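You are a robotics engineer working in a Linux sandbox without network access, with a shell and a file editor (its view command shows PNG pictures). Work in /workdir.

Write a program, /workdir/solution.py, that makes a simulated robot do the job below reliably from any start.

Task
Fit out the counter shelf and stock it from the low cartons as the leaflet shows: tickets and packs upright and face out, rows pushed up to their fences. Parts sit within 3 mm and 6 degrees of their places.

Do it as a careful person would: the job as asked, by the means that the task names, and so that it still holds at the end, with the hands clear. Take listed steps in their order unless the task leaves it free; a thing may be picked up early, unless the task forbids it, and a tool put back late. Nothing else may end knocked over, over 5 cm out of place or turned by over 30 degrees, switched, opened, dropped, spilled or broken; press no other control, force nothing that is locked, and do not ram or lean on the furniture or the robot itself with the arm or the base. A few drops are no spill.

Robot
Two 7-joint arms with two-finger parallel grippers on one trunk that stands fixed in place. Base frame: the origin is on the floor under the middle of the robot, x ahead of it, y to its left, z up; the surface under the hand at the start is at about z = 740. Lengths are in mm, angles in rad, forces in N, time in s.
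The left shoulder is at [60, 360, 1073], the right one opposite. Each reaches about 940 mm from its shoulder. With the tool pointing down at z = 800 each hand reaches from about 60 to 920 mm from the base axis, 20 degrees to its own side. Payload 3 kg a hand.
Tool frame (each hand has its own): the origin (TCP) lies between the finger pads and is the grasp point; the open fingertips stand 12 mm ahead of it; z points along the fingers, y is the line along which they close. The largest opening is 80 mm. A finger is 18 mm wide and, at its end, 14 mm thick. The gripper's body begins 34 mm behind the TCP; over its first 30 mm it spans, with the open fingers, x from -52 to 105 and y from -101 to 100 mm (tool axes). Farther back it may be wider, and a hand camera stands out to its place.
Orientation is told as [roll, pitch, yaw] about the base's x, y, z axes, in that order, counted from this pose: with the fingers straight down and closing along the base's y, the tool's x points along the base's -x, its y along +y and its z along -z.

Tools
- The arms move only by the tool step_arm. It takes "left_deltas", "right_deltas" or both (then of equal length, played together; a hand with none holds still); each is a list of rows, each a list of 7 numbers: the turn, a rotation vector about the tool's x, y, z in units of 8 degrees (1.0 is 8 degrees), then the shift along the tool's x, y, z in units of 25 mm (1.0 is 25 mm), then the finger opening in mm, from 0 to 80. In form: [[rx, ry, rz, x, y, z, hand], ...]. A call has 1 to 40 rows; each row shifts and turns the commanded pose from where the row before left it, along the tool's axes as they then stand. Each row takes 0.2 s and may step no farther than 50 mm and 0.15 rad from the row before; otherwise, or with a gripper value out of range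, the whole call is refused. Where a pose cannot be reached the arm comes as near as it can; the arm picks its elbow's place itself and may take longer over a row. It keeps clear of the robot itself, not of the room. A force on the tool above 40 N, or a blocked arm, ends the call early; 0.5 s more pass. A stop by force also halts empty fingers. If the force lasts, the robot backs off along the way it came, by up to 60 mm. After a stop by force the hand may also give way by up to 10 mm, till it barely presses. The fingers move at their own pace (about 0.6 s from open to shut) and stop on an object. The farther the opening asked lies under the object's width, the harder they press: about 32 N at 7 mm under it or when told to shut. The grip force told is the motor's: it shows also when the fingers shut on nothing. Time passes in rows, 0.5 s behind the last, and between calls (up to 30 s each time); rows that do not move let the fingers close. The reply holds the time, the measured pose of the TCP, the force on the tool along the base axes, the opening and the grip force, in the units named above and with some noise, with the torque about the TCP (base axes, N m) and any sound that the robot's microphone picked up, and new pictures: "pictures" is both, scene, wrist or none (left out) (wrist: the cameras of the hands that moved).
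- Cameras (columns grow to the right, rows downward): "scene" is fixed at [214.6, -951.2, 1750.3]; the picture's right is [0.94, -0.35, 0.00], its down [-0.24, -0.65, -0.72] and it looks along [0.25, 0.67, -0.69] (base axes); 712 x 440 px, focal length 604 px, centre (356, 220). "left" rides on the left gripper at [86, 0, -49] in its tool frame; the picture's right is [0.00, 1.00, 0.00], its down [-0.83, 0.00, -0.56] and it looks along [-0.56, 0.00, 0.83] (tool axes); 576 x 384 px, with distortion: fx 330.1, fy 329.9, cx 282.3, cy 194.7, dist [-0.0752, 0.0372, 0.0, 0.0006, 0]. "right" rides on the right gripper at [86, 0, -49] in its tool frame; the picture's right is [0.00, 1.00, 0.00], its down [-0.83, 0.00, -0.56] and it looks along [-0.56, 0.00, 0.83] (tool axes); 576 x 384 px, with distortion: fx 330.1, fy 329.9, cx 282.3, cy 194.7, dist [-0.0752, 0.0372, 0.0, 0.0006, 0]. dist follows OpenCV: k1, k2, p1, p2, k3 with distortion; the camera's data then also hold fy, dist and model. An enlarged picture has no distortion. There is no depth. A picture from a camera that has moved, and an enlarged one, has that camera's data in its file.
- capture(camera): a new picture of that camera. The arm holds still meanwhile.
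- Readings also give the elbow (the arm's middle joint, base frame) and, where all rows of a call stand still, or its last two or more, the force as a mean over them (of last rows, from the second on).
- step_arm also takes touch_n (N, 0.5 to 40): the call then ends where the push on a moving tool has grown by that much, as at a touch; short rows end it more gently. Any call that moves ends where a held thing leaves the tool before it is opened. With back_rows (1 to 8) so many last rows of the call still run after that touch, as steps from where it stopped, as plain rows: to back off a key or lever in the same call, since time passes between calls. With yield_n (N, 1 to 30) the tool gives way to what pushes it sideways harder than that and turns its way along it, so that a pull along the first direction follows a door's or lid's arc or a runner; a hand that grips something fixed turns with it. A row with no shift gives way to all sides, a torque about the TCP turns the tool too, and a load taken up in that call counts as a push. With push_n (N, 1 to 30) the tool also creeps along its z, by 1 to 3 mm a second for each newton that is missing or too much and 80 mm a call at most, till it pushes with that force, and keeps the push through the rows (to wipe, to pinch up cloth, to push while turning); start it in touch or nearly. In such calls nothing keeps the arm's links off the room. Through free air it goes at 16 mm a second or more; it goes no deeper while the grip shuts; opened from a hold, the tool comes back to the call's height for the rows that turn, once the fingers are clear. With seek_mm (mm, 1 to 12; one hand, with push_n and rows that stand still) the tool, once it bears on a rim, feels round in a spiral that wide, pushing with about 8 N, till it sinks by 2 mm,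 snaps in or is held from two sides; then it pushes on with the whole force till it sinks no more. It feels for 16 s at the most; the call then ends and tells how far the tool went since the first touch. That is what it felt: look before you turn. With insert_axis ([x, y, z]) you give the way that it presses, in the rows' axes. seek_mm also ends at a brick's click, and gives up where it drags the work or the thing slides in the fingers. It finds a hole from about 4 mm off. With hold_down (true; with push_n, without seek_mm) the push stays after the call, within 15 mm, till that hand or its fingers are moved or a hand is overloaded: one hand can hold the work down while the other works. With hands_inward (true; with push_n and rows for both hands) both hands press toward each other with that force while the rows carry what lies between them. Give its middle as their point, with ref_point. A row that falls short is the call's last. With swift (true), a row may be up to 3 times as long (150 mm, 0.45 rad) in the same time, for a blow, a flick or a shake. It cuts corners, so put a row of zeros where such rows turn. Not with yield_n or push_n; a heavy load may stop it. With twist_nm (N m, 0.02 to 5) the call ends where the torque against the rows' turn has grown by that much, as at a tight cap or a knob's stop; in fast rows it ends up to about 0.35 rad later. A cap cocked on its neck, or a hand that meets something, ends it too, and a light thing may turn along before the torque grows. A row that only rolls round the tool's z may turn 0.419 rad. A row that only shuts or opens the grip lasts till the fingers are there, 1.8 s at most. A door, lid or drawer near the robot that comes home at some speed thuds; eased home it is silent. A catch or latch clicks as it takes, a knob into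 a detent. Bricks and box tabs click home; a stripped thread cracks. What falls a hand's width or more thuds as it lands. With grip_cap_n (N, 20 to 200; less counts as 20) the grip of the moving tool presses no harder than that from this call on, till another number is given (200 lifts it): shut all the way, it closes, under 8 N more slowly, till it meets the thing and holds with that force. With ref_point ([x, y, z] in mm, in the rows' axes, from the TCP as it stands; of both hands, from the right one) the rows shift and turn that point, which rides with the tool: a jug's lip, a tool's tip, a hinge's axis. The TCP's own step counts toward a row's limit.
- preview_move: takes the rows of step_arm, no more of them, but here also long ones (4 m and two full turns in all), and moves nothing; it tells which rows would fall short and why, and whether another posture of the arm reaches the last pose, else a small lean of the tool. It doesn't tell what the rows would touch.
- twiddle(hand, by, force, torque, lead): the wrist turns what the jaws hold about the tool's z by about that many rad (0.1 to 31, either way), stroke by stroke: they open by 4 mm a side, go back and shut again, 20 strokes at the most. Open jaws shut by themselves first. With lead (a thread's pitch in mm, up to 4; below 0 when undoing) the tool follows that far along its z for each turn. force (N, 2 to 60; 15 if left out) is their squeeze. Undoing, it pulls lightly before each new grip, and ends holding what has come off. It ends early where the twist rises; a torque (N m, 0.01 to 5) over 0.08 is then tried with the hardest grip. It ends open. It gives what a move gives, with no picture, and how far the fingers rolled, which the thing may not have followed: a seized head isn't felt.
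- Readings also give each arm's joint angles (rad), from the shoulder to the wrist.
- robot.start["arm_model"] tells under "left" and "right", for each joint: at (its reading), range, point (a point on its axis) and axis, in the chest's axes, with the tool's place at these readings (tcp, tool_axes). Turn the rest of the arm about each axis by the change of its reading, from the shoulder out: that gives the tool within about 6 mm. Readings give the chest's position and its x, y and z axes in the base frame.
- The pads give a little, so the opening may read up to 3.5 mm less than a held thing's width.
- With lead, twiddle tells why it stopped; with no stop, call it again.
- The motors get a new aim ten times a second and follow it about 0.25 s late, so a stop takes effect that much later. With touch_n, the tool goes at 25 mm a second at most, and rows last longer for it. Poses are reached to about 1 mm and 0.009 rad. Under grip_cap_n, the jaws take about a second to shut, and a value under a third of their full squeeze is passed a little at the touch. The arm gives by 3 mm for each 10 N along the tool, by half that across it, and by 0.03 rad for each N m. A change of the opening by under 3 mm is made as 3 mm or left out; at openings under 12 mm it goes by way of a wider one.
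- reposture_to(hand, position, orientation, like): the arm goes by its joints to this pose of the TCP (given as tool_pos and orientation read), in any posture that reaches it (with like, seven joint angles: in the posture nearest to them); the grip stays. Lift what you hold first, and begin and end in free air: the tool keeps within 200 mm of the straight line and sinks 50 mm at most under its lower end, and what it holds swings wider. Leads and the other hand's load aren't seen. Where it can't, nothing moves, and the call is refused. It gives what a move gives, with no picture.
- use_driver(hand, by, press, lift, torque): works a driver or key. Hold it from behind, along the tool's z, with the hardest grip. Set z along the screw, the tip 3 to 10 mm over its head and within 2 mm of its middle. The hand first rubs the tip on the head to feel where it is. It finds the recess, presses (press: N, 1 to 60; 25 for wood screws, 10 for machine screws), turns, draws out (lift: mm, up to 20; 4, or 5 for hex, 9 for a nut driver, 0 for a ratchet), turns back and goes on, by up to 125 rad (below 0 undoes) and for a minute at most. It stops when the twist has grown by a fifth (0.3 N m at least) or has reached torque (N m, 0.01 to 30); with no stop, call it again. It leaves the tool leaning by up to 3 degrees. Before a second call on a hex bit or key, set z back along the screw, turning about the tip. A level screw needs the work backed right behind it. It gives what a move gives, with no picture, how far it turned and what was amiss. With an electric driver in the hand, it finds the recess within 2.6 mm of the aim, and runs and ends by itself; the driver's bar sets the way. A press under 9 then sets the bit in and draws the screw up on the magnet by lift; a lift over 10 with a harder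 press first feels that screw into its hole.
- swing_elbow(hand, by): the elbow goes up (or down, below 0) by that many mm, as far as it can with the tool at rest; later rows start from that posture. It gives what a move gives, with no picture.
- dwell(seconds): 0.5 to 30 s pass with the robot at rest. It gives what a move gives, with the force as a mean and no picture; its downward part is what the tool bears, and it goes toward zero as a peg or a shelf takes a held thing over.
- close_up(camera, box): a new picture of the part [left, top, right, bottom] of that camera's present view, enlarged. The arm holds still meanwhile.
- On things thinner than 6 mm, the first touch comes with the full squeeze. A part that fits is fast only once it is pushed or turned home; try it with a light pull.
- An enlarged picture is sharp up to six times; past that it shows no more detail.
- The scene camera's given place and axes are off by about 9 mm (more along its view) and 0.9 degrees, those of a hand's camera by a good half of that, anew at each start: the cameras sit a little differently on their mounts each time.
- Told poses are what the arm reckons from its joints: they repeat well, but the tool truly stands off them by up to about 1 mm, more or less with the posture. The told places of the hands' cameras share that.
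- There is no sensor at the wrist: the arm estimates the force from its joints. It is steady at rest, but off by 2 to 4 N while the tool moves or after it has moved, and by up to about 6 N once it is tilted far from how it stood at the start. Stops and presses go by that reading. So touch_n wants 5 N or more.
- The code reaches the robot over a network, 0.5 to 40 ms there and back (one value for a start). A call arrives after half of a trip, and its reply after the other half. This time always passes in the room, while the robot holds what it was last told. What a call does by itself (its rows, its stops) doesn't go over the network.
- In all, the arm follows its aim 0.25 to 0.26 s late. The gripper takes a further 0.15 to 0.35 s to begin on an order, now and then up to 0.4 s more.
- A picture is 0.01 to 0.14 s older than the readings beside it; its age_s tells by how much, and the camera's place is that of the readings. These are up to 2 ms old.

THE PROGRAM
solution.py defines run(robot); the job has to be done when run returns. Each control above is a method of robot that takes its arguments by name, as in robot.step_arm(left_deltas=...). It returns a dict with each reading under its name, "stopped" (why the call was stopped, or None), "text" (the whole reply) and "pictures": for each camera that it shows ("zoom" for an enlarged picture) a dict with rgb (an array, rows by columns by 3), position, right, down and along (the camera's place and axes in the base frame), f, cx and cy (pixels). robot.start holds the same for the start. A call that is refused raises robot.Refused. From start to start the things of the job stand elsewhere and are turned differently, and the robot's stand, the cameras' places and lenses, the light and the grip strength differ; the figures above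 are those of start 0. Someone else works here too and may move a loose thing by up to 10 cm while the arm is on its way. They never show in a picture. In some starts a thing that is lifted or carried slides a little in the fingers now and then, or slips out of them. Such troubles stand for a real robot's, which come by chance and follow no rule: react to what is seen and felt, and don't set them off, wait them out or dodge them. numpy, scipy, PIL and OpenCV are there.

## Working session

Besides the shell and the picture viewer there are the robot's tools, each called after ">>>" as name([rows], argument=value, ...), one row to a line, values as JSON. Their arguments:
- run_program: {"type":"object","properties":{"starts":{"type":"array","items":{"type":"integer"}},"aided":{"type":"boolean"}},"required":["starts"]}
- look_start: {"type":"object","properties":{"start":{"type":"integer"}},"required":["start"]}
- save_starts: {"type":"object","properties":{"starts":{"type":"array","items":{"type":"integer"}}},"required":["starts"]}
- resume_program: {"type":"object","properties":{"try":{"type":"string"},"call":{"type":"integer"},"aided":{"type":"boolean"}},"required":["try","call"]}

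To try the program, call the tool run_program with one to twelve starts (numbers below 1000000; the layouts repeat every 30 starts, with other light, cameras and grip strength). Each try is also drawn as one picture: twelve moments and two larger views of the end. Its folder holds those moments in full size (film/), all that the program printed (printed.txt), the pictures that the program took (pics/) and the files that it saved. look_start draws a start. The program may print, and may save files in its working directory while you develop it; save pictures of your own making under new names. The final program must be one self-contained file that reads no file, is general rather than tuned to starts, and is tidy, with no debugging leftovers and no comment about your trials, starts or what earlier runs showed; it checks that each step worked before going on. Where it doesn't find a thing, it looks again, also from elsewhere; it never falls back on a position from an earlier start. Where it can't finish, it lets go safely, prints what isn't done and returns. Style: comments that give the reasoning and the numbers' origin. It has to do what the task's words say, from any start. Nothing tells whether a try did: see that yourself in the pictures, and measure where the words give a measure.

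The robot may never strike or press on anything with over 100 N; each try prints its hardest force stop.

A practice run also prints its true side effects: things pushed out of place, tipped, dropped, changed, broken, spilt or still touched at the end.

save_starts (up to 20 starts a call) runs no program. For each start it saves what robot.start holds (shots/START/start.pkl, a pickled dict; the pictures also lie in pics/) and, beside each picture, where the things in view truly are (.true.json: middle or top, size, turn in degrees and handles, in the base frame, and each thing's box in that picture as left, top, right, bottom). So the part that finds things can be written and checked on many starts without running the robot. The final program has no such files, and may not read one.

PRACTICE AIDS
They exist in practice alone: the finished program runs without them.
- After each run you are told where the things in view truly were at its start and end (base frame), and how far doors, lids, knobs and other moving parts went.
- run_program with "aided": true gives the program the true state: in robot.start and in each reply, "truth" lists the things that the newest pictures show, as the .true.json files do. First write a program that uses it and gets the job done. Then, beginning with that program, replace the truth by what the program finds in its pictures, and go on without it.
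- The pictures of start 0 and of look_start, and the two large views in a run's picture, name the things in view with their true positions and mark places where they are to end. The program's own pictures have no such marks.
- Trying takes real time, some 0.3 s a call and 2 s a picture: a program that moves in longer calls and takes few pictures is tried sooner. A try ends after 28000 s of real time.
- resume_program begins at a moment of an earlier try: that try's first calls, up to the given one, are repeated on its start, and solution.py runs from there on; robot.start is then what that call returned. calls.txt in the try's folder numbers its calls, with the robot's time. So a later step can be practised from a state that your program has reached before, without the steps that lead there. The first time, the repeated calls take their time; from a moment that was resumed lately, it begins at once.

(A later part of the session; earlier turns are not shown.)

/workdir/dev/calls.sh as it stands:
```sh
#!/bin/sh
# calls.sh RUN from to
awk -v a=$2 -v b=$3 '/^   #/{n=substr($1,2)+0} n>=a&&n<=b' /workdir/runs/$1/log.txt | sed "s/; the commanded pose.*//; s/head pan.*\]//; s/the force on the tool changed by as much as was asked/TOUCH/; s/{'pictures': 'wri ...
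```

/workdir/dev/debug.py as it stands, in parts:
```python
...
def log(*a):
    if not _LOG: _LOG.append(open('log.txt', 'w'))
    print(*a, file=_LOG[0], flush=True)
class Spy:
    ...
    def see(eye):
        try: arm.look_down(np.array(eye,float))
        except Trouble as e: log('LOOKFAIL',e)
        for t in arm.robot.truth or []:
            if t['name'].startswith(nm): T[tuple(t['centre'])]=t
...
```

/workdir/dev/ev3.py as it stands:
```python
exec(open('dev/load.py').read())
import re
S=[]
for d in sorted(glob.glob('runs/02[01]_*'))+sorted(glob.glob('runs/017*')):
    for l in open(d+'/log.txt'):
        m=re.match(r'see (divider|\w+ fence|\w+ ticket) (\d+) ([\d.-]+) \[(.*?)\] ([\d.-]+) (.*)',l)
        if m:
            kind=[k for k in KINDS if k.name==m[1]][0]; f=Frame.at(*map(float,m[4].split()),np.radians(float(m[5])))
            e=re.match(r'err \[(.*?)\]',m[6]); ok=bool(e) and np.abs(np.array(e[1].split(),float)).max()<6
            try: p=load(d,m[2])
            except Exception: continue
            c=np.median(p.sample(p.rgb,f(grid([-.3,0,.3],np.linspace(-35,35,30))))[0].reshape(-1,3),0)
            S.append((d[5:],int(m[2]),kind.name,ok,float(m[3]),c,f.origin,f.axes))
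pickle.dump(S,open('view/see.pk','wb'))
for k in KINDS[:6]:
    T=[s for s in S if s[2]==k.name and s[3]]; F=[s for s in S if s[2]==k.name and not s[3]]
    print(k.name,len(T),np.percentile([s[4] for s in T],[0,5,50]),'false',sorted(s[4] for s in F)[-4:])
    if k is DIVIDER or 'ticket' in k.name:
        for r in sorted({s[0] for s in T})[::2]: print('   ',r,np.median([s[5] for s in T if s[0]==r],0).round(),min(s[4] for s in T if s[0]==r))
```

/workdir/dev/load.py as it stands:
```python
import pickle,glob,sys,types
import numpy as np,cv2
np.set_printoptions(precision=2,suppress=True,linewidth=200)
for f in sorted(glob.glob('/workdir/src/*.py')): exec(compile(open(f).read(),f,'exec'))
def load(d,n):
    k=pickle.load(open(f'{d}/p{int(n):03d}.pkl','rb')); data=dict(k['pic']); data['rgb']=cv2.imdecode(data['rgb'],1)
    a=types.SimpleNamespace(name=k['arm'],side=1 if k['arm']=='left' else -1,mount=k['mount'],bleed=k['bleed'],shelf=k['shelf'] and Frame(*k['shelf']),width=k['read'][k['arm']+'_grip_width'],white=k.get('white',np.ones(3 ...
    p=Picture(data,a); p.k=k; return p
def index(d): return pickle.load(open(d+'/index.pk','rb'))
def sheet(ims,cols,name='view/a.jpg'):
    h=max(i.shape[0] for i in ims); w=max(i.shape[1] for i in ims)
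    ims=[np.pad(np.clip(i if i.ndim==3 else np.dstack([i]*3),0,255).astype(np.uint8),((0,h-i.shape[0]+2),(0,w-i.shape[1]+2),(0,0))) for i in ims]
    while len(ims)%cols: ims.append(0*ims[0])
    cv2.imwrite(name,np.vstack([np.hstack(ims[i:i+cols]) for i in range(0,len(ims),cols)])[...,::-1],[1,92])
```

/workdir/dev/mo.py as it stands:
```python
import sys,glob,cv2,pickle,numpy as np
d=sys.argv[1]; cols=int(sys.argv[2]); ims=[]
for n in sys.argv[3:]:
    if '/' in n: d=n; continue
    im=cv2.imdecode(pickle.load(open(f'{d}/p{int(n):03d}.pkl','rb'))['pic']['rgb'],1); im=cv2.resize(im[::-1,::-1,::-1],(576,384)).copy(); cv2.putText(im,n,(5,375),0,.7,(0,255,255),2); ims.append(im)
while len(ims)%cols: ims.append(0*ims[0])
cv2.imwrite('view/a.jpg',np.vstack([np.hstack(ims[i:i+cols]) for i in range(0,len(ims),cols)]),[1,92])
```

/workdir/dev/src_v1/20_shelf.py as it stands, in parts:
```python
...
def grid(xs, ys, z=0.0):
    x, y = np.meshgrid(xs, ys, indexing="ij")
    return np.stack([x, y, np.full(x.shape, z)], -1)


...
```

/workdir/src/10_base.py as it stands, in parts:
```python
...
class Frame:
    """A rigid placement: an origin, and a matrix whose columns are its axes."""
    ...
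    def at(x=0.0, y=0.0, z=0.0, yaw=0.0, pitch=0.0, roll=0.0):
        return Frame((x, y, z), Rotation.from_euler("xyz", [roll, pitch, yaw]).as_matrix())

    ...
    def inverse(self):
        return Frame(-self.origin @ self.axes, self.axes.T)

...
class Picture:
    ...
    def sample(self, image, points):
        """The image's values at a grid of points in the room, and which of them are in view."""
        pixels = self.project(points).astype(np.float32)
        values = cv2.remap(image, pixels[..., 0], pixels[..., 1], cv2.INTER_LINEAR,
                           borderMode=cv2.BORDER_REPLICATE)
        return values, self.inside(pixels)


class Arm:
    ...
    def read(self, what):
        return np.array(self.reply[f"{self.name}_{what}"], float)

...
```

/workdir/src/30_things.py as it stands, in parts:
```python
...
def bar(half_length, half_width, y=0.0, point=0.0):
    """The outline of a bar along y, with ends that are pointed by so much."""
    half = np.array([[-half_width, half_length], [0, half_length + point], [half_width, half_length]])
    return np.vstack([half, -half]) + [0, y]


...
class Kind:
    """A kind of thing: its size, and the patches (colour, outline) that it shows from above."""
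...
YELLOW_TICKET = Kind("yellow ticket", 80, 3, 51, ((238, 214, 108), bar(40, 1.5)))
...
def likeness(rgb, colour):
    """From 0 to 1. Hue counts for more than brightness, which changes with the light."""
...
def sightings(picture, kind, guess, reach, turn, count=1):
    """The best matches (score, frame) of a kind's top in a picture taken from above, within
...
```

```bash
cd /workdir && cat > dev/ev4.py <<'EOF'
import sys,glob,re,numpy as np
for d in sys.argv[1:]:
    L=open(d+'/log.txt').read().split('\n'); out=[]
    for i,l in enumerate(L):
        if l.startswith('HELD carried'):
            ev=[]
            for m in L[i+1:i+16]:
                if m.startswith(('placed','TROUBLE','=====')): ev.append(m[:1]); break
                if m.startswith(('touch','SEEK')): ev.append(m[0]+re.sub(r'\s+',' ',m[5:32]))
            if len(ev)>2: print(d[5:],re.sub(r'\s+',' ',l[13:]),*ev)
            out.append(1)
    print(d,len(out))
EOF
python3 dev/ev4.py runs/02[014]_* | grep -v "^runs" | cut -c1-220; python3 dev/ev4.py runs/02[014]_* | grep "^runs" | awk '{s+=$2} END{print s}'
```

```text
020_start11 110 long fence [0.14 0.56 0.11] tilt 0 t [-0.07 -0.53 9.76] S[ 0.33 -1.03 -1.24] p
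020_start20 38 divider [ 0.74 -2.83 0.19] tilt 0 t [-1.34 -0.11 8.92] S[-0.74 0.49 -0.68] p
020_start20 186 blue ticket [ 1.79 -0.61 -0.2 ] tilt 0 t [0.79 0.37 6.75] S[-0.11 1.27 -0.45] p
020_start20 238 purple ticket [-0.71 -2.54 -0.66] tilt 0 t [0.38 0.85 3.31] S[ 0.48 0.55 -0.99] p
020_start30 72 divider [ 0.02 -2.2 -8.18] tilt 0 t [-1.74 0.04 19.59] S[ 2.36 -0.76 14.39] T
020_start40 38 divider [-1.05 -0.36 -0.03] tilt 0 t [ 0.11 -0.23 10.58] S[ 0.71 0.77 -0.22] p
020_start40 165 long fence [-0.77 -0.45 -7.37] tilt 0 t [0.18 0.11 8.58] S[-1.12 -0.09 8.48] T
021_start20 173 long fence [ 2.07 -0.53 0.34] tilt 0 t [0.35 0.46 8.44] S[-0.65 1.36 0.34] stopped p
021_start20 242 purple ticket [-0.86 -1.37 -0.52] tilt 1 t [0.29 0.28 6.28] S[ 0.29 1.28 -0.62] stopped p
021_start30 216 yellow ticket [-0.35 -1.44 0.06] tilt 0 t [ 0.1 -0.26 3.65] S[-1. 0.14 -1.45] stopped p
021_start36 96 divider [0.36 0.39 0.44] tilt 0 t [-0.36 -0.46 5.13] S[-1.46 -0.56 0.63] stopped p
021_start36 121 long fence [ 0.27 -1.06 -0.02] tilt 0 t [0.31 0.44 9.56] S[ 0.51 0.34 -0.04] stopped p
021_start38 118 long fence [ 0.31 -1.71 -0.1 ] tilt 0 t [ 0.61 0.4 10.31] S[0.21 0.9 0.31] stopped in p
021_start38 139 short fence [ 0.66 -1.52 0.65] tilt 1 t [ 0.34 0.16 10.39] S[-0.16 1.26 0.49] stopped p
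021_start38 211 yellow ticket [ 0.17 -0.69 -0.14] tilt 0 t [ 0.34 -0.55 7.29] S[ 0.14 -1.05 0.19] stopped p
021_start38 234 purple ticket [-0.28 0.07 -0.27] tilt 0 t [-0.12 0.59 8.22] S[0.18 0.39 0.82] stopped in p
021_start39 38 divider [-0.05 0.31 -0.1 ] tilt 0 t [-0.32 -0.11 13.04] S[-0.42 0.89 -1.06] None p
021_start39 308 purple ticket [-0.95 1.38 0.23] tilt 0 t [ 0.38 -0. 7.92] S[-0.22 -0.7 0.82] stopped p
021_start4 147 short fence [ 0.78 0.82 -0.28] tilt 0 t [ 0.13 -0.45 9.3 ] S[-0.77 0.15 -0.7 ] stopped p
021_start40 56 divider [-0.33 -0.95 -0.03] tilt 0 t [-0.65 -1.14 10.48] S[ 0.95 1.26 -2.32] None p
021_start40 130 long fence [-0.5 -0.2 0.6] tilt 0 t [ 0.15 0.34 11.15] S[ 0.05 -0.06 0.75] stopped p
021_start46 118 long fence [ 0.31 -0.3 -0.99] tilt 0 t [ 0.26 0.03 11.34] S[ 0.06 -1.07 1.24] stopped p
021_start46 256 purple ticket [ 0.24 -0.38 -0.38] tilt 0 t [0.47 0.06 8.82] S[0.37 0.26 1.22] stopped in p
024_start66 160 long fence [1.43 0.17 0.02] tilt 0 t [ 0.01 0.63 11.82] S[0.11 0.03 1.02] stopped in p
024_start66 183 short fence [ 0.39 0.18 -0.27] tilt 0 t [ 0.38 -0.13 9.37] S[ 0.88 -0.03 -0.33] stopped p
024_start68 114 divider [ -0.63 2.52 -20.6 ] tilt 5 t [-2.36 0.18 27.62] S[-2.96 -2.12 27.62] stopped t [ 0.6 0.7 26.92] S[-2.86 -3.72 27.32] stopped T
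024_start68 257 blue ticket [-0.24 1.63 -0.28] tilt 1 t [ 0.71 0.39 12.42] S[ 1.11 -3.11 12.02] None t [-1. 0.5 12.12] S[ 0.51 -4.81 12.02] None T
024_start68 331 yellow ticket [-0.38 0.11 -0.44] tilt 0 t [ 0.05 -0.14 12.98] S[ 3.35 -0.44 12.68] None t [-0.6 -0.4 12.98] S[ 2.35 -3.54 12.58] None T
024_start69 228 blue ticket [-1.69 -1.36 0.35] tilt 0 t [0.06 0.35 6.53] S[-1.54 0.75 -0.77] stopped p
024_start69 249 yellow ticket [-1.9 -0.67 0.58] tilt 0 t [ 0.36 -0. 7.13] S[-0.54 -1. -0.47] stopped p
024_start70 56 divider [ 0.28 -1.15 -0.52] tilt 0 t [ 0.04 -0.7 9.68] S[-0.06 0.8 -0.82] stopped p
024_start70 377 purple ticket [2.22 0.43 0.18] tilt 0 t [ 0.17 -0.24 8.37] S[-0.83 -0.64 1.07] stopped p
024_start71 272 purple ticket [-0.72 -1.75 0.48] tilt 0 t [-0.12 -0.54 12.89] S[ 0.38 -3.04 12.59] None t [-1.3 -0.3 12.89] S[-1.42 -6.54 12.59] None T
024_start71 296 purple ticket [-0.34 -0.94 -0.25] tilt 0 t [ 0.79 0.49 13.59] S[ 0.89 -0.71 0.39] stopped p
024_start72 138 divider [-0.48 0.24 0.38] tilt 0 t [-0.71 0.11 6.44] S[-0.71 0.61 -0.66] None p
024_start73 86 divider [0.36 0.59 0.56] tilt 0 t [-0.28 -0.15 10.33] S[ 0.02 0.45 -0.47] stopped p
024_start73 205 blue ticket [-1.52 0.06 -0.25] tilt 0 t [ 0.56 -0.13 12.97] S[ 2.96 0.77 12.57] None t [-0.6 -1.4 12.47] S[ 4.46 1.07 12.17] None T
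024_start73 227 blue ticket [-0.99 0.8 -0.43] tilt 0 t [ 0.25 -0.27 12.73] S[ 4.05 0.23 12.63] None t [-0.7 -1.1 12.53] S[8.65 0.23 9.13] stopped in p
024_start74 74 divider [ 0.88 -0.2 0.48] tilt 0 t [-0.46 -0.07 3.63] S[-0.36 0.43 -0.17] None p
024_start75 74 divider [ 0.63 -0.18 -0.01] tilt 0 t [-0.46 0.29 3.34] S[-1.76 0.29 -0.96] None T
024_start75 177 long fence [0.06 1.05 0.42] tilt 0 t [ 0.03 -0.15 9.09] S[-0.37 -0.85 -0.11] stopped p
024_start75 242 blue ticket [-0.31 1.1 -0.37] tilt 0 t [ 0.89 -0.32 6.2 ] S[ 0.09 -0.72 -1.2 ] stopped p
228
```

```bash
cd /workdir && sed -n '77,82p' runs/024_start75/calls.txt | cut -c1-260; python3 - <<'EOF'
import glob,re,numpy as np
np.set_printoptions(precision=1,suppress=True)
out=[]
for f in sorted(glob.glob('/workdir/runs/02[014]*/log.txt')):
    L=open(f).read().split('\n')
    for i,l in enumerate(L):
        if l.startswith('SEEK') and ' n7 ' in L[i+2]:
            g=lambda s:np.array(eval(re.search(r'n\d+ (\[.*?\])',s)[1]))
            F=np.array(eval(re.search(r'F(\[.*?\])',L[i-1])[1]))
            d=g(L[i+2])-g(L[i+1])-[0,0,42]
            if np.abs(d).max()>1.5: print(f[14:26],L[i+2][3:8],F,d)
print('--- real slips')
for f in sorted(glob.glob('/workdir/runs/0*/log.txt')):
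    L=open(f).read().split('\n')
    for i,l in enumerate(L):
        if 'left the tool' in l:
            prev=[m for m in L[:i] if m.startswith('   #')][-1]
            print(f[14:26],re.sub(r'\] \[.*? F.*? w','] w',prev[3:])[:62],'|',re.sub(r'\] \[.*? F.*? w','] w',l[3:])[:90])
EOF
```

```text
77 168.9 s step_arm
78 170.4 s step_arm
79 172.3 s step_arm
80 173.3 s step_arm
81 175.2 s step_arm
82 179.3 s step_arm
020_start11/ #115  [-4.2 -5.9  6.7] [ 0.7  3.5 -3.2]
020_start20/ #243  [0.  4.5 9.2] [-1.7 -1.6 -2.7]
021_start39/ #43 t [ 3.4 -4.5  5.9] [-2.2  3.  -4.4]
021_start40/ #61 t [-4.2 -5.6  7.1] [ 0.3  4.2 -3.9]
024_start72/ #143  [-10.4  -4.1  10.9] [ 0.5  1.8 -4.8]
024_start73/ #235  [2.5 0.5 0.4] [ 2.3 -0.5 -0.5]
024_start74/ #79 t [-2.4  1.2 11.5] [-1.3  0.9 -4.8]
024_start75/ #79 t [16.7  1.4  8.8] [-7.3  0.1 -4.8]
--- real slips
009_start4/l #156 t211.8 r n2 [303.4, -0.3, 879.7] w1.6/0 g44.6   | #157 t213.6 r n7 [440.0, -130.2, 833.2] w0.0/0 g34.0  stopped in row 7 (right hand): the h
010_start4/l #13 t220.7 r n1 [302.7, -0.1, 880.2] w1.6/0 g44.1 {'pictures': | #14 t222.3 r n5 [441.0, -131.6, 880.2] w0.0/0 g34.4  stopped in row 5 (right hand): the he
012_start4/l #6 t218.2 l n2 [386.7, 331.4, 837.7] w41.9/42 g0.0 {'touch_n': | #7 t221.4 l n2 [388.5, 331.5, 843.2] w0.0/0 g0.5 {'grip_cap_n': 20} stopped in row 1 (left
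012_start4/l #37 t265.9 l n2 [449.4, 343.8, 818.4] w45.9/46 g0.1 {'touch_n' | #38 t269.0 l n2 [450.0, 343.3, 823.0] w0.0/0 g32.3 {'grip_cap_n': 20} stopped in row 2 (le
012_start4/l #68 t313.6 l n2 [509.9, 358.3, 815.5] w49.0/48 g0.0 {'touch_n' | #69 t317.2 l n2 [511.6, 357.5, 821.4] w0.0/0 g34.1 {'grip_cap_n': 20} stopped in row 2 (le
015_start16/ #104 t201.9 l n4 [309.4, 203.1, 788.7] w3.0/0 g22.8  head pan, | #105 t203.2 l n8 [343.1, 200.1, 872.2] w0.0/0 g18.3  head pan, tilt: [0.209, 0.969] stoppe
015_start16/ #105 t203.2 l n8 [343.1, 200.1, 872.2] w0.0/0 g18.3  head pan, | UBLE the left arm was stopped: stopped in row 3 (left hand): the held thing left the tool;
017_start11/ #239 t425.9 l n4 [642.9, 23.8, 837.2] w35.8/0 g16.0   | #240 t427.3 l n10 [642.9, 59.3, 925.3] w24.1/0 g0.0  stopped in row 3 (left hand): the hel
017_start11/ #240 t427.3 l n10 [642.9, 59.3, 925.3] w24.1/0 g0.0  stopped i | UBLE the left arm was stopped: stopped in row 3 (left hand): the held thing left the tool;
017_start62/ #51 t93.7 l n4 [427.4, 271.5, 801.9] w3.8/0 g37.9   | #52 t94.8 l n16 [436.8, 266.8, 886.2] w0.0/0 g29.5  stopped in row 3 (left hand): the held
017_start62/ #52 t94.8 l n16 [436.8, 266.8, 886.2] w0.0/0 g29.5  stopped in | UBLE the left arm was stopped: stopped in row 3 (left hand): the held thing left the tool;
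017_start62/ #456 t830.6 l n4 [610.4, 524.9, 832.1] w30.1/0 g19.3   | #457 t832.2 l n29 [613.9, 464.9, 948.4] w24.8/0 g0.0  heard: thud stopped in row 6 (left h
017_start62/ #457 t832.2 l n29 [613.9, 464.9, 948.4] w24.8/0 g0.0  heard: t | UBLE the left arm was stopped: stopped in row 6 (left hand): the held thing left the tool;
021_start4/l #364 t683.7 l n4 [354.3, -327.3, 816.1] w36.0/0 g17.7   | #365 t685.0 l n4 [355.0, -326.7, 894.3] w27.9/0 g0.0  stopped in row 4 (left hand): the he
024_start67/ #489 t945.1 r n4 [533.6, -231.3, 819.3] w33.6/0 g16.8   | #490 t946.1 r n4 [533.7, -231.0, 884.1] w25.9/0 g0.0  stopped in row 3 (right hand): the h
024_start68/ #338 t659.0 l n3 [492.2, 46.9, 860.5] w3.0/0 g27.4   | #339 t660.7 l n8 [379.7, 121.4, 862.8] w0.0/0 g21.9  stopped in row 7 (left hand): the hel
024_start71/ #389 t796.0 l n4 [714.6, 508.1, 816.5] w35.5/0 g19.7   | #390 t797.2 l n4 [714.2, 507.6, 905.2] w30.7/0 g0.1  stopped in row 4 (left hand): the hel
024_start73/ #267 t553.4 l n4 [401.4, 283.3, 797.6] w3.1/0 g22.0   | #268 t554.7 l n3 [401.2, 282.9, 864.4] w0.0/0 g17.4  stopped in row 3 (left hand): the hel
024_start73/ #526 t978.4 l n4 [518.5, 496.5, 818.3] w33.6/0 g21.7   | #527 t979.8 l n5 [519.8, 488.9, 909.0] w0.0/0 g13.6  heard: thud stopped in row 5 (left ha
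```

```bash
cd /workdir && python3 - <<'EOF'
import glob,re,numpy as np
for f in sorted(glob.glob('/workdir/runs/0[12]*/log.txt')):
    L=open(f).read().split('\n'); out=[]; kind=''; n=0
    for i,l in enumerate(L):
        if l.startswith('====='): kind=l[6:12]
        if 'grip_cap_n' in l: n+=1
        m=re.match(r'HELD \w+ (\d+) (.*?) \[(.*?)\] tilt (\d+)',l)
        if m:
            v=np.array(m[3].split(),float)
            if v[2]<-2.5: out.append(f'{n}:{m[2][:4]} {v[2]:.0f}/t{m[4]}')
        m=re.match(r'touch \[(.*?)\]',l)
        if m and kind in('travel','pocket','lavend'):
            v=np.array(m[1].split(),float)
            if v[2]>2.5: out.append(f'{n}:{kind[:4]} {v[2]:.0f}')
        if 'left the tool' in l and l.startswith('   #'): out.append(f'{n}:OUT-{kind[:4]}')
    if n>5: print(f[14:26],n,out)
EOF
```

```text
012_start4/l 27 ['1:OUT-', '10:OUT-', '19:OUT-']
015_start16/ 15 ['5:OUT-long', '11:trav 6', '13:pock -7/t0', '13:pock 7']
017_start11/ 20 ['11:trav -5/t0', '11:trav 6', '12:OUT-trav', '15:pock 7', '20:lave 8']
017_start20/ 17 ['11:trav -11/t0', '11:trav -11/t0', '11:trav -12/t1', '11:trav 12']
017_start31/ 19 []
017_start48/ 19 []
017_start62/ 22 ['2:OUT-divi', '17:pock 6', '22:OUT-lave']
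017_start65/ 19 []
018_start48/ 24 []
019_start48/ 10 ['7:pock 4', '10:trav 11']
020_start11/ 11 []
020_start16/ 17 ['16:trav 5']
020_start20/ 14 []
020_start4/l 11 []
020_start40/ 9 ['9:long -7/t0']
021_start20/ 27 ['20:pock 32', '20:pock 8']
021_start30/ 22 ['13:trav 4']
021_start37/ 23 []
021_start38/ 21 []
021_start39/ 21 []
021_start4/l 17 ['17:OUT-trav']
021_start40/ 6 []
021_start41/ 24 ['17:trav 4', '20:pock 6', '24:lave 5']
021_start46/ 24 []
022_start48/ 6 []
024_start66/ 26 []
024_start67/ 28 ['19:trav 4', '24:OUT-pock']
024_start68/ 13 ['5:divi -21/t5', '13:OUT-yell']
024_start69/ 26 ['18:trav 5', '22:pock 6']
024_start70/ 23 []
024_start71/ 23 ['17:OUT-trav']
024_start72/ 27 []
024_start73/ 20 ['9:OUT-yell', '13:trav 6', '16:OUT-pock', '17:pock 4', '19:lave 3']
024_start74/ 24 []
024_start75/ 33 ['20:trav 4', '26:pock 4', '32:lave 4', '33:lave 5']
```

```bash
cd /workdir && python3 - <<'EOF'
import glob,pickle
for f in sorted(glob.glob('runs/02[014]*/state*.pk')):
    s=pickle.load(open(f,'rb')); d=f.rsplit('/',1)[0]
    P=[int(p[-7:-4]) for p in sorted(glob.glob(d+'/p*.pkl')) if s['n0']<int(p[-7:-4])<=s['n0']+16]
    if len(P)>=8: print(d,s['kind'],P)
EOF
python3 dev/mo.py runs/024_start66 3 338 runs/024_start67 433 498 runs/024_start69 516 runs/024_start71 398 586 runs/024_start72 455 runs/024_start73 535 runs/024_start74 511
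```

```text
runs/020_start11 yellow ticket [206, 208, 210, 212, 214, 216, 218, 220]
runs/024_start66 travel pack [332, 334, 336, 338, 340, 342, 344, 346]
runs/024_start67 long fence [132, 134, 136, 138, 140, 142, 144, 146]
runs/024_start67 pocket pack [427, 429, 431, 433, 435, 437, 439, 441]
runs/024_start67 pocket pack [492, 494, 496, 498, 500, 502, 504, 506]
runs/024_start68 divider [70, 72, 74, 76, 78, 80, 82, 84]
runs/024_start69 lavender pack [510, 512, 514, 516, 518, 520, 522, 524]
runs/024_start70 divider [77, 79, 81, 83, 85, 87, 89, 91]
runs/024_start71 divider [108, 110, 112, 114, 116, 118, 120, 122]
runs/024_start71 travel pack [392, 394, 396, 398, 400, 402, 404, 406]
runs/024_start71 lavender pack [580, 582, 584, 586, 588, 590, 592, 594]
runs/024_start71 lavender pack [650, 652, 654, 656, 658, 660, 662, 664]
runs/024_start72 pocket pack [449, 451, 453, 455, 457, 459, 461, 463]
runs/024_start73 blue ticket [241, 243, 245, 247, 249, 251, 253, 255]
runs/024_start73 divider [38, 40, 42, 44, 46, 48, 50, 52]
runs/024_start73 pocket pack [529, 531, 533, 535, 537, 539, 541, 543]
runs/024_start74 blue ticket [179, 181, 183, 185, 187, 189, 191, 193]
runs/024_start74 lavender pack [505, 507, 509, 511, 513, 515, 517, 519]
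```

View /workdir/view/a.jpg

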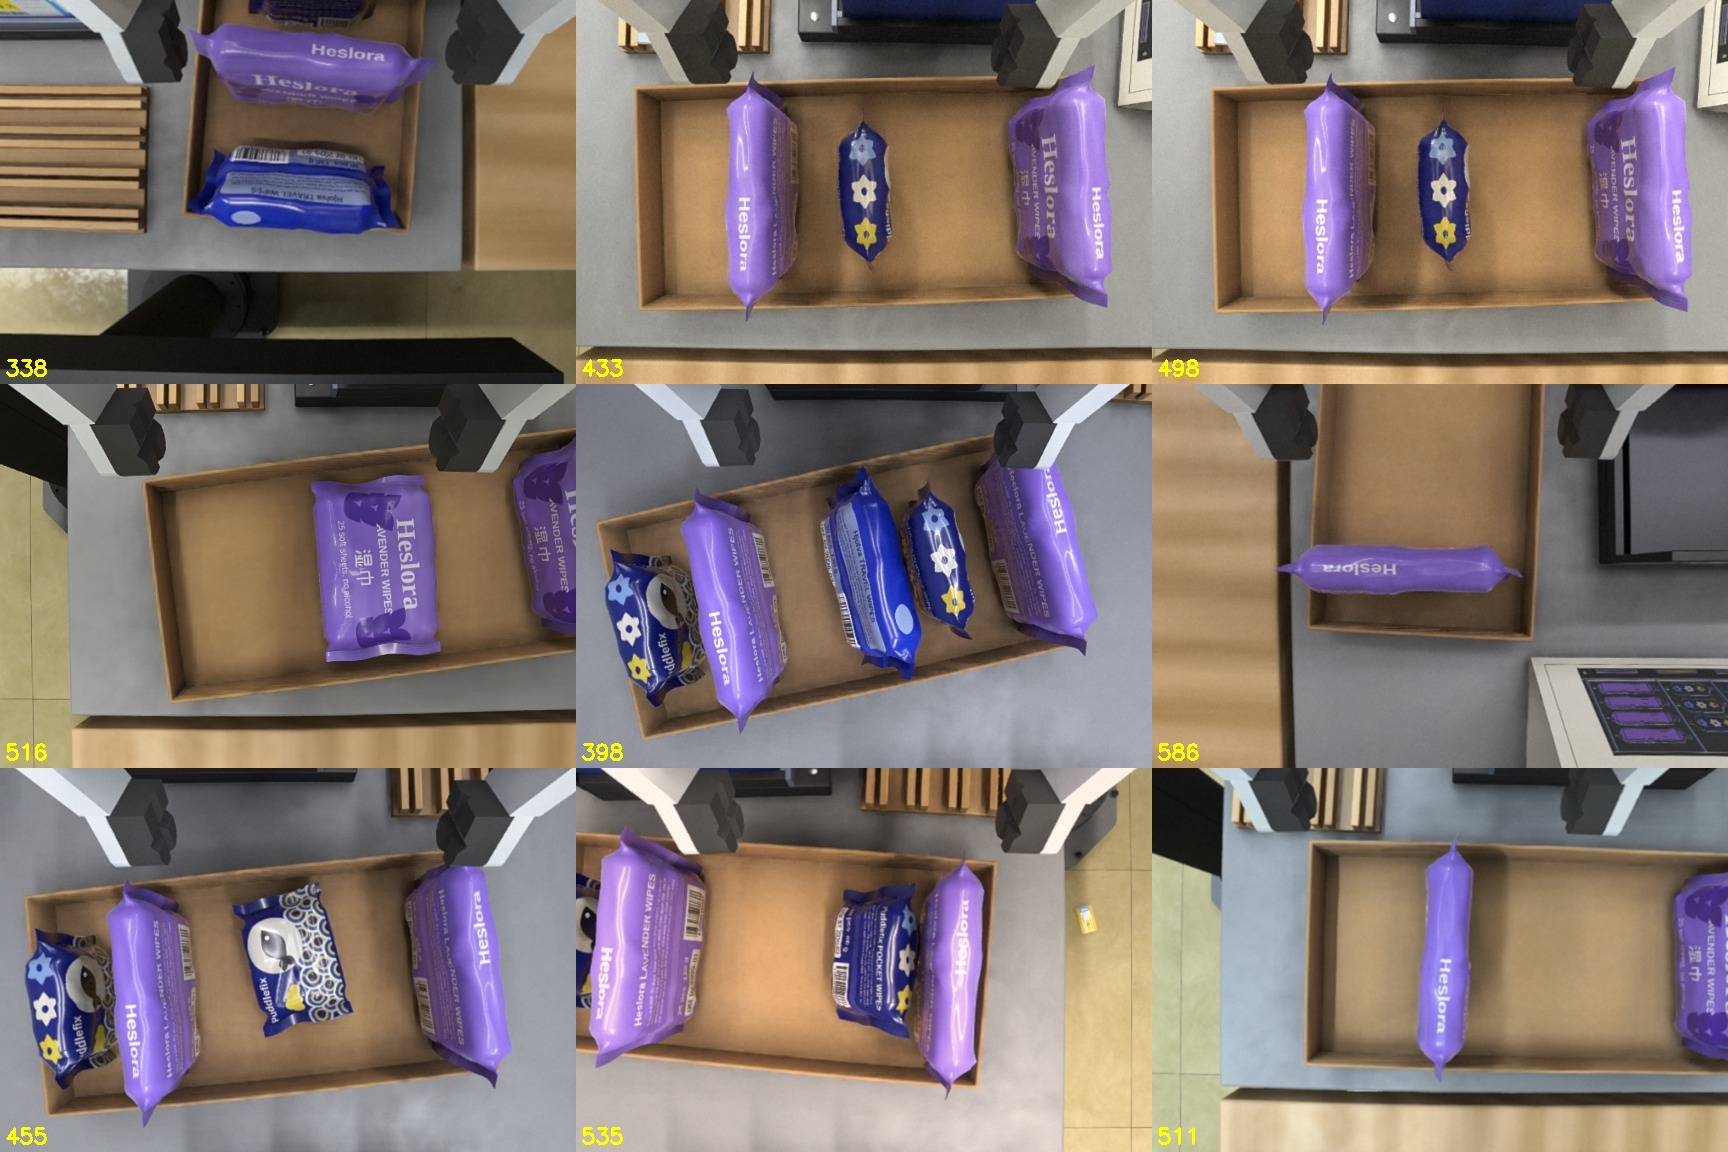

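```bash
cd /workdir && python3 dev/mo.py runs/020_start11 3 212 runs/024_start67 138 140 runs/024_start68 76 runs/024_start71 114 runs/024_start70 83 runs/024_start73 247 44 runs/024_start67 317
```

```text
(no output)
```

View /workdir/view/a.jpg

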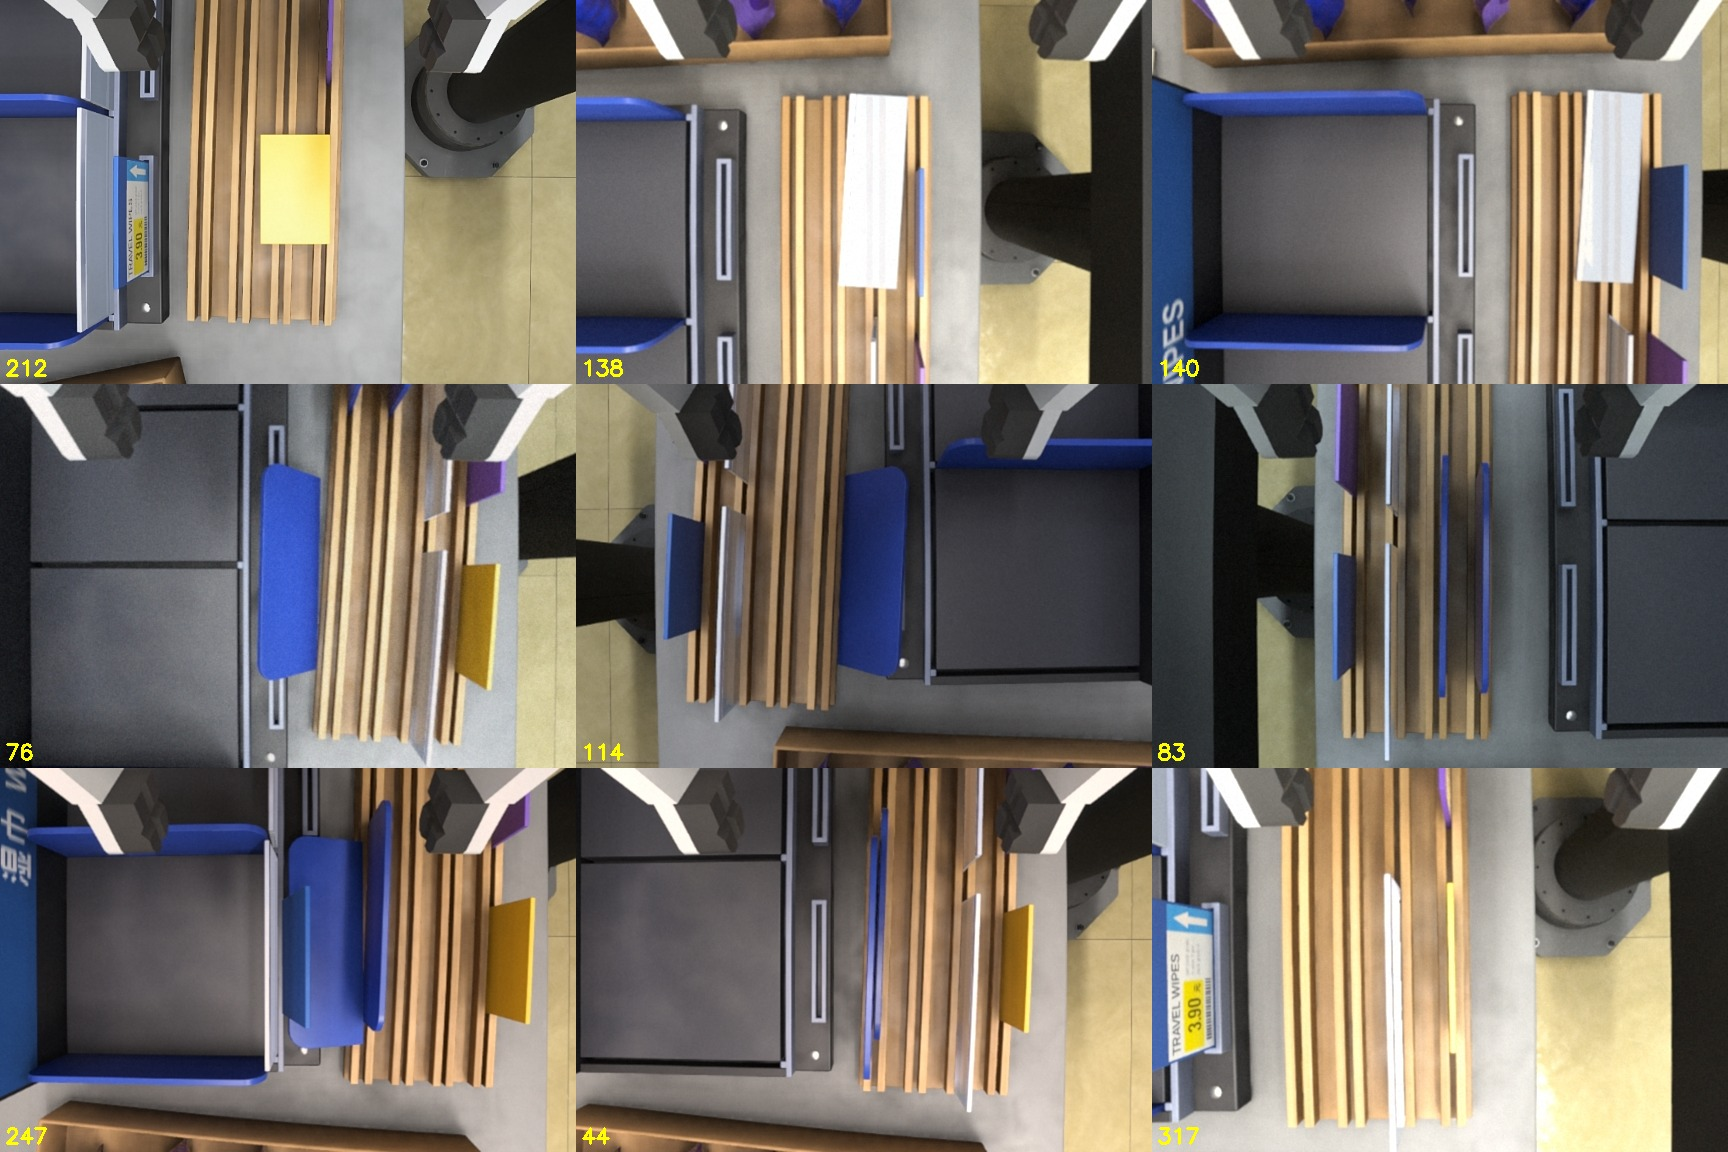

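```bash
cd /workdir && grep -E "^see (long|short|yellow)" runs/024_start67/log.txt | cut -c1-120 | sed -n '1,9p;22,30p'; dev/calls.sh 024_start67 176 177 150; echo; grep -E "^see (long|short)" runs/024_start70/log.txt | cut -c1-120 | grep -v None| head -12
```

```text
see long fence 120 0.59 [378.53 248.67 789.  ] 0.1 err [-1.47 -0.33  0.5 ] yaw 0.0 tilt 0
see long fence 122 0.51 [376.81 117.59 789.  ] -0.5 None
see long fence 124 0.69 [378.83 -49.   789.  ] -0.0 err [-1.17  0.    0.5 ] yaw 0.0 tilt 0
see long fence 150 0.51 [379.5  117.43 789.  ] 0.3 None
see long fence 152 0.41 [359.82 -59.69 789.  ] -3.6 err [-22.18  -8.69  10.5 ] yaw -3.0 tilt 90
see long fence 154 0.43 [359.92 -62.63 789.  ] -3.7 err [-22.08 -11.63  10.5 ] yaw -3.0 tilt 90
see long fence 158 0.58 [378.09 248.5  789.  ] 0.0 err [-1.91 -0.5   0.5 ] yaw 0.0 tilt 0
see long fence 160 0.61 [378.32 248.73 789.  ] -0.1 err [-1.68 -0.27  0.5 ] yaw 0.0 tilt 0
see long fence 162 0.48 [379.78 117.62 789.  ] 0.3 None
see long fence 228 0.5 [400.92 -64.39 789.  ] -2.8 err [ 17.92 -13.39  10.5 ] yaw -3.0 tilt 90
see long fence 235 0.5 [401.17 -64.06 789.  ] -2.8 err [ 18.17 -13.06  10.5 ] yaw -3.0 tilt 90
see long fence 242 0.51 [401.53 -64.25 789.  ] -2.7 err [ 18.53 -13.25  10.5 ] yaw -3.0 tilt 90
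see long fence 249 0.49 [401.29 -64.11 789.  ] -2.7 err [ 18.29 -13.11  10.5 ] yaw -3.0 tilt 90
see long fence 256 0.49 [401.49 -63.74 789.  ] -2.9 err [ 18.49 -12.74  10.5 ] yaw -3.0 tilt 90
see yellow ticket 287 0.27 [350.89 224.19 797.  ] -1.5 err [-0.11 -0.81  0.5 ] yaw 0.0 tilt 0
see yellow ticket 289 0.2 [447.9 -68.1 797. ] -2.0 None
see yellow ticket 291 0.2 [449.11 -70.36 797.  ] -1.6 None
see yellow ticket 295 0.24 [347.33 224.   797.  ] 1.9 err [-3.67 -1.    0.5 ] yaw 0.0 tilt 0
#176 t310.7 l n2 [400.8,-54.8,774.7] [0.003,-0.002,-1.621] F[0.5,-2.4,1.0] w12.0/12 g0.0 {'touch_n': 8} 
#177 t312.0 l n2 [400.9,-54.8,774.7] [0.004,-0.002,-1.613] F[1.3,-1.4,1.2] w0.0/0 g33.1 {'grip_cap_n': 200} 
TROUBLE the fingers did not close on it

see long fence 155 0.42 [313.8  204.31 789.  ] -0.3 err [-1.2   0.31  0.5 ] yaw 0.0 tilt 0
see short fence 177 0.44 [310.85  54.03 789.  ] -0.6 err [-2.15 -0.97  0.5 ] yaw 0.0 tilt 4
see short fence 179 0.45 [310.83  53.96 789.  ] -0.5 err [-2.17 -1.04  0.5 ] yaw 0.0 tilt 4
see short fence 189 0.45 [310.77  53.9  789.  ] -0.6 err [-2.23 -1.1   0.5 ] yaw 0.0 tilt 4
see short fence 237 0.47 [310.8  53.9 789. ] -0.4 err [-2.2 -1.1  0.5] yaw 0.0 tilt 4
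see short fence 239 0.44 [311.13  54.   789.  ] -0.4 err [-1.87 -1.    0.5 ] yaw 0.0 tilt 4
see long fence 271 0.08 [ 348.97 -115.28  789.  ] 0.3 err [ 36.97 -21.28   0.5 ] yaw 0.0 tilt 4
see long fence 273 0.07 [ 365.03 -118.22  789.  ] -0.6 err [ 53.03 -24.22   0.5 ] yaw 0.0 tilt 4
see long fence 275 0.07 [ 350.37 -118.09  789.  ] 0.5 err [ 38.37 -24.09   0.5 ] yaw 0.0 tilt 4
see long fence 277 0.07 [ 365.06 -119.48  789.  ] -0.9 err [ 53.06 -25.48   0.5 ] yaw 0.0 tilt 4
```

```bash
cd /workdir && grep -E "^see (long)" runs/024_start70/log.txt | cut -c1-100 | sed -n 2,8p; python3 - <<'EOF'
exec(open('dev/load.py').read())
ims=[]
for d,n,x,y,z in (('024_start70',177,310.85,54,789),('024_start70',155,313.8,204,789),('017_start31',134,None,0,0),('024_start67',287,350.9,224,797),('024_start67',122,376.8,117.6,789),('017_start20',81,None,0,0)):
    p=load('runs/'+d,n)
    if x is None:
        s=[s for s in pickle.load(open('view/see.pk','rb')) if s[:2]==(d,n)][0]; f=Frame(s[6],s[7])
    else: f=Frame.at(x,y,z)
    im=p.sample(p.rgb,f(grid(np.arange(-20,20,.25),np.arange(-100,100,.25))))[0].copy()
    cv2.putText(im,f'{d} {n} eye{f.inverse()(p.eye)[:2].round()}',(3,12),0,.45,(255,0,0),1); ims.append(im)
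sheet(ims,2)
EOF
```

```text
see long fence 247 0.26 [310.4   98.04 789.  ] -0.2 None
see long fence 255 0.1 [ 409.61 -138.75  789.  ] -23.0 None
see long fence 257 0.08 [ 406.93 -116.81  789.  ] -20.9 None
see long fence 259 0.08 [ 403.63 -124.84  789.  ] -23.9 None
see long fence 261 0.08 [ 397.25 -128.53  789.  ] -28.9 None
see long fence 263 0.25 [310.45  99.32 789.  ] 0.0 None
see long fence 271 0.08 [ 348.97 -115.28  789.  ] 0.3 err [ 36.97 -21.28   0.5 ] yaw 0.0 tilt 4
```

View /workdir/view/a.jpg

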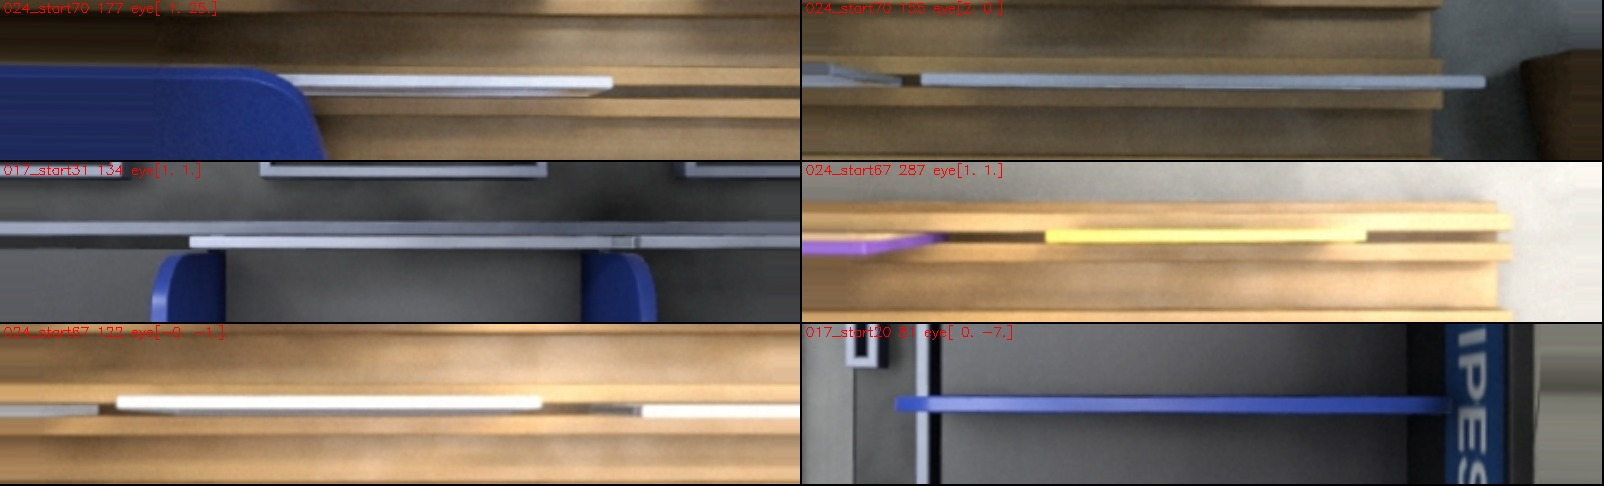

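```bash
cd /workdir && sed -i "s/02\[01\]_/02[014]_/; s/+sorted(glob.glob('runs\/017\*'))/+sorted(glob.glob('runs\/017*'))/" dev/ev3.py && python3 dev/ev3.py | grep -v "^   " && python3 - <<'EOF'
exec(open('dev/load.py').read())
S=[s for s in pickle.load(open('view/see.pk','rb')) if s[2]=='yellow ticket' and s[3] and s[6][2]<800]
k=YELLOW_TICKET; C=[]
for s in S:
    p=load('runs/'+s[0],s[1]); f=Frame(s[6],s[7])
    if abs(f.inverse()(p.eye)[0])>4: continue
    k2=Kind('y',80,3,51,((240,228,100),bar(40,1.5))); f=sightings(p,k2,f,(4,4),.04)[0][1]
    C.append((s[0],p.sample(p.rgb,f(k.grid))[0]))
R=[]
for g in (205,214,222,230,238):
    for b in (80,90,100,108,118):
        v=[np.vdot(likeness(c,(238,g,b)),k.kernels[...,0]) for _,c in C]; R.append((round(min(v),2),round(np.median(v),2),g,b,C[np.argmin(v)][0]))
for r in sorted(R)[-6:]: print(r)
print([r for r in R if r[2:4]==(214,108)])
EOF
```

```text
divider 172 [0.26 0.31 0.5 ] false [0.36, 0.37, 0.38, 0.38]
long fence 79 [0.42 0.46 0.61] false [0.5, 0.51, 0.51, 0.51]
short fence 39 [0.44 0.45 0.77] false [0.15, 0.16, 0.18, 0.19]
blue ticket 38 [0.51 0.59 0.7 ] false [0.36, 0.39, 0.4, 0.41]
yellow ticket 42 [0.22 0.27 0.51] false [0.23, 0.23, 0.23, 0.24]
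purple ticket 37 [0.37 0.51 0.73] false []
(np.float32(0.19), np.float32(0.6), 214, 100, '024_start67')
(np.float32(0.21), np.float32(0.54), 230, 108, '024_start67')
(np.float32(0.22), np.float32(0.41), 238, 118, '020_start20')
(np.float32(0.22), np.float32(0.48), 205, 108, '024_start67')
(np.float32(0.22), np.float32(0.52), 214, 108, '024_start67')
(np.float32(0.22), np.float32(0.54), 222, 108, '024_start67')
[(np.float32(0.22), np.float32(0.52), 214, 108, '024_start67')]
```

```bash
cd /workdir && python3 - <<'EOF'
exec(open('dev/load.py').read())
S=[s for s in pickle.load(open('view/see.pk','rb')) if s[2]=='yellow ticket' and s[3] and s[6][2]<800]
k=YELLOW_TICKET; C=[]; seen=set()
for s in S:
    p=load('runs/'+s[0],s[1]); f=Frame(s[6],s[7])
    if abs(f.inverse()(p.eye)[0])>4 or s[0] in seen: continue
    seen.add(s[0])
    if s[0]=='024_start67': f=Frame.at(349.7,225.2,797)
    c=p.sample(p.rgb,f(k.grid))[0]; C.append((s[0],c))
    m=c.shape[0]//2
    if len(C)%2 or '67' in s[0]: print(s[0],np.median(c[m,30:-30],0).round(),np.median(c[[m-8,m+8],30:-30].reshape(-1,3),0).round())
def lk(rgb,colour,tol):
    off = np.log(rgb + 8) - np.log(np.float32(colour) + 8); br=off.mean(-1)
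    hue=((off[...,0]-off[...,1])/tol[0])**2+(((off[...,0]+off[...,1])/2-off[...,2])/tol[1])**2
    return 1/(1+hue+(np.minimum(br,0)/.9)**2+(np.maximum(br,0)/1.6)**2)**2
R=[]
for g in (214,222,230,238,246):
  for b in (90,100,110,120):
    for t in ((.42,.37),(.3,.37),(.2,.37),(.25,.5),(.3,.5),(.2,.5),(.25,.7)):
        v=[np.vdot(lk(c,(238,g,b),t),k.kernels[...,0]) for _,c in C]; R.append((round(float(min(v)),2),round(float(np.median(v)),2),g,b,t,C[np.argmin(v)][0]))
for r in sorted(R)[-6:]: print(r)
print(max(r for r in R if r[4]==(.42,.37)),[r for r in R if r[2:5]==(214,110,(.42,.37))])
EOF
```

```text
020_start11 [252. 231. 127.] [143. 117.  87.]
020_start20 [232. 197.  89.] [111.  92.  63.]
021_start20 [235. 201.  92.] [147. 122.  90.]
021_start37 [239. 203.  93.] [155. 127.  93.]
021_start39 [240. 197.  86.] [147. 116.  86.]
021_start41 [249. 222. 108.] [166. 143. 109.]
024_start66 [229. 217. 124.] [139. 115.  75.]
024_start67 [255. 255. 178.] [217. 178. 132.]
024_start68 [245. 233. 134.] [169. 142. 107.]
024_start70 [230. 214. 101.] [145. 128. 100.]
024_start72 [221. 191.  96.] [138. 116.  90.]
024_start74 [255. 252. 125.] [186. 169. 137.]
017_start11 [255. 249. 136.] [199. 168. 129.]
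017_start31 [217. 186.  88.] [143. 119.  89.]
017_start62 [255. 255. 142.] [195. 174. 132.]
(0.24, 0.46, 222, 110, (0.25, 0.7), '024_start67')
(0.24, 0.46, 230, 110, (0.3, 0.5), '024_start67')
(0.25, 0.41, 230, 110, (0.25, 0.7), '020_start20')
(0.26, 0.42, 238, 110, (0.3, 0.5), '024_start67')
(0.26, 0.43, 230, 100, (0.25, 0.7), '024_start67')
(0.27, 0.44, 230, 110, (0.25, 0.5), '024_start67')
(0.2, 0.39, 246, 120, (0.42, 0.37), '020_start20') [(0.15, 0.52, 214, 110, (0.42, 0.37), '024_start67')]
```

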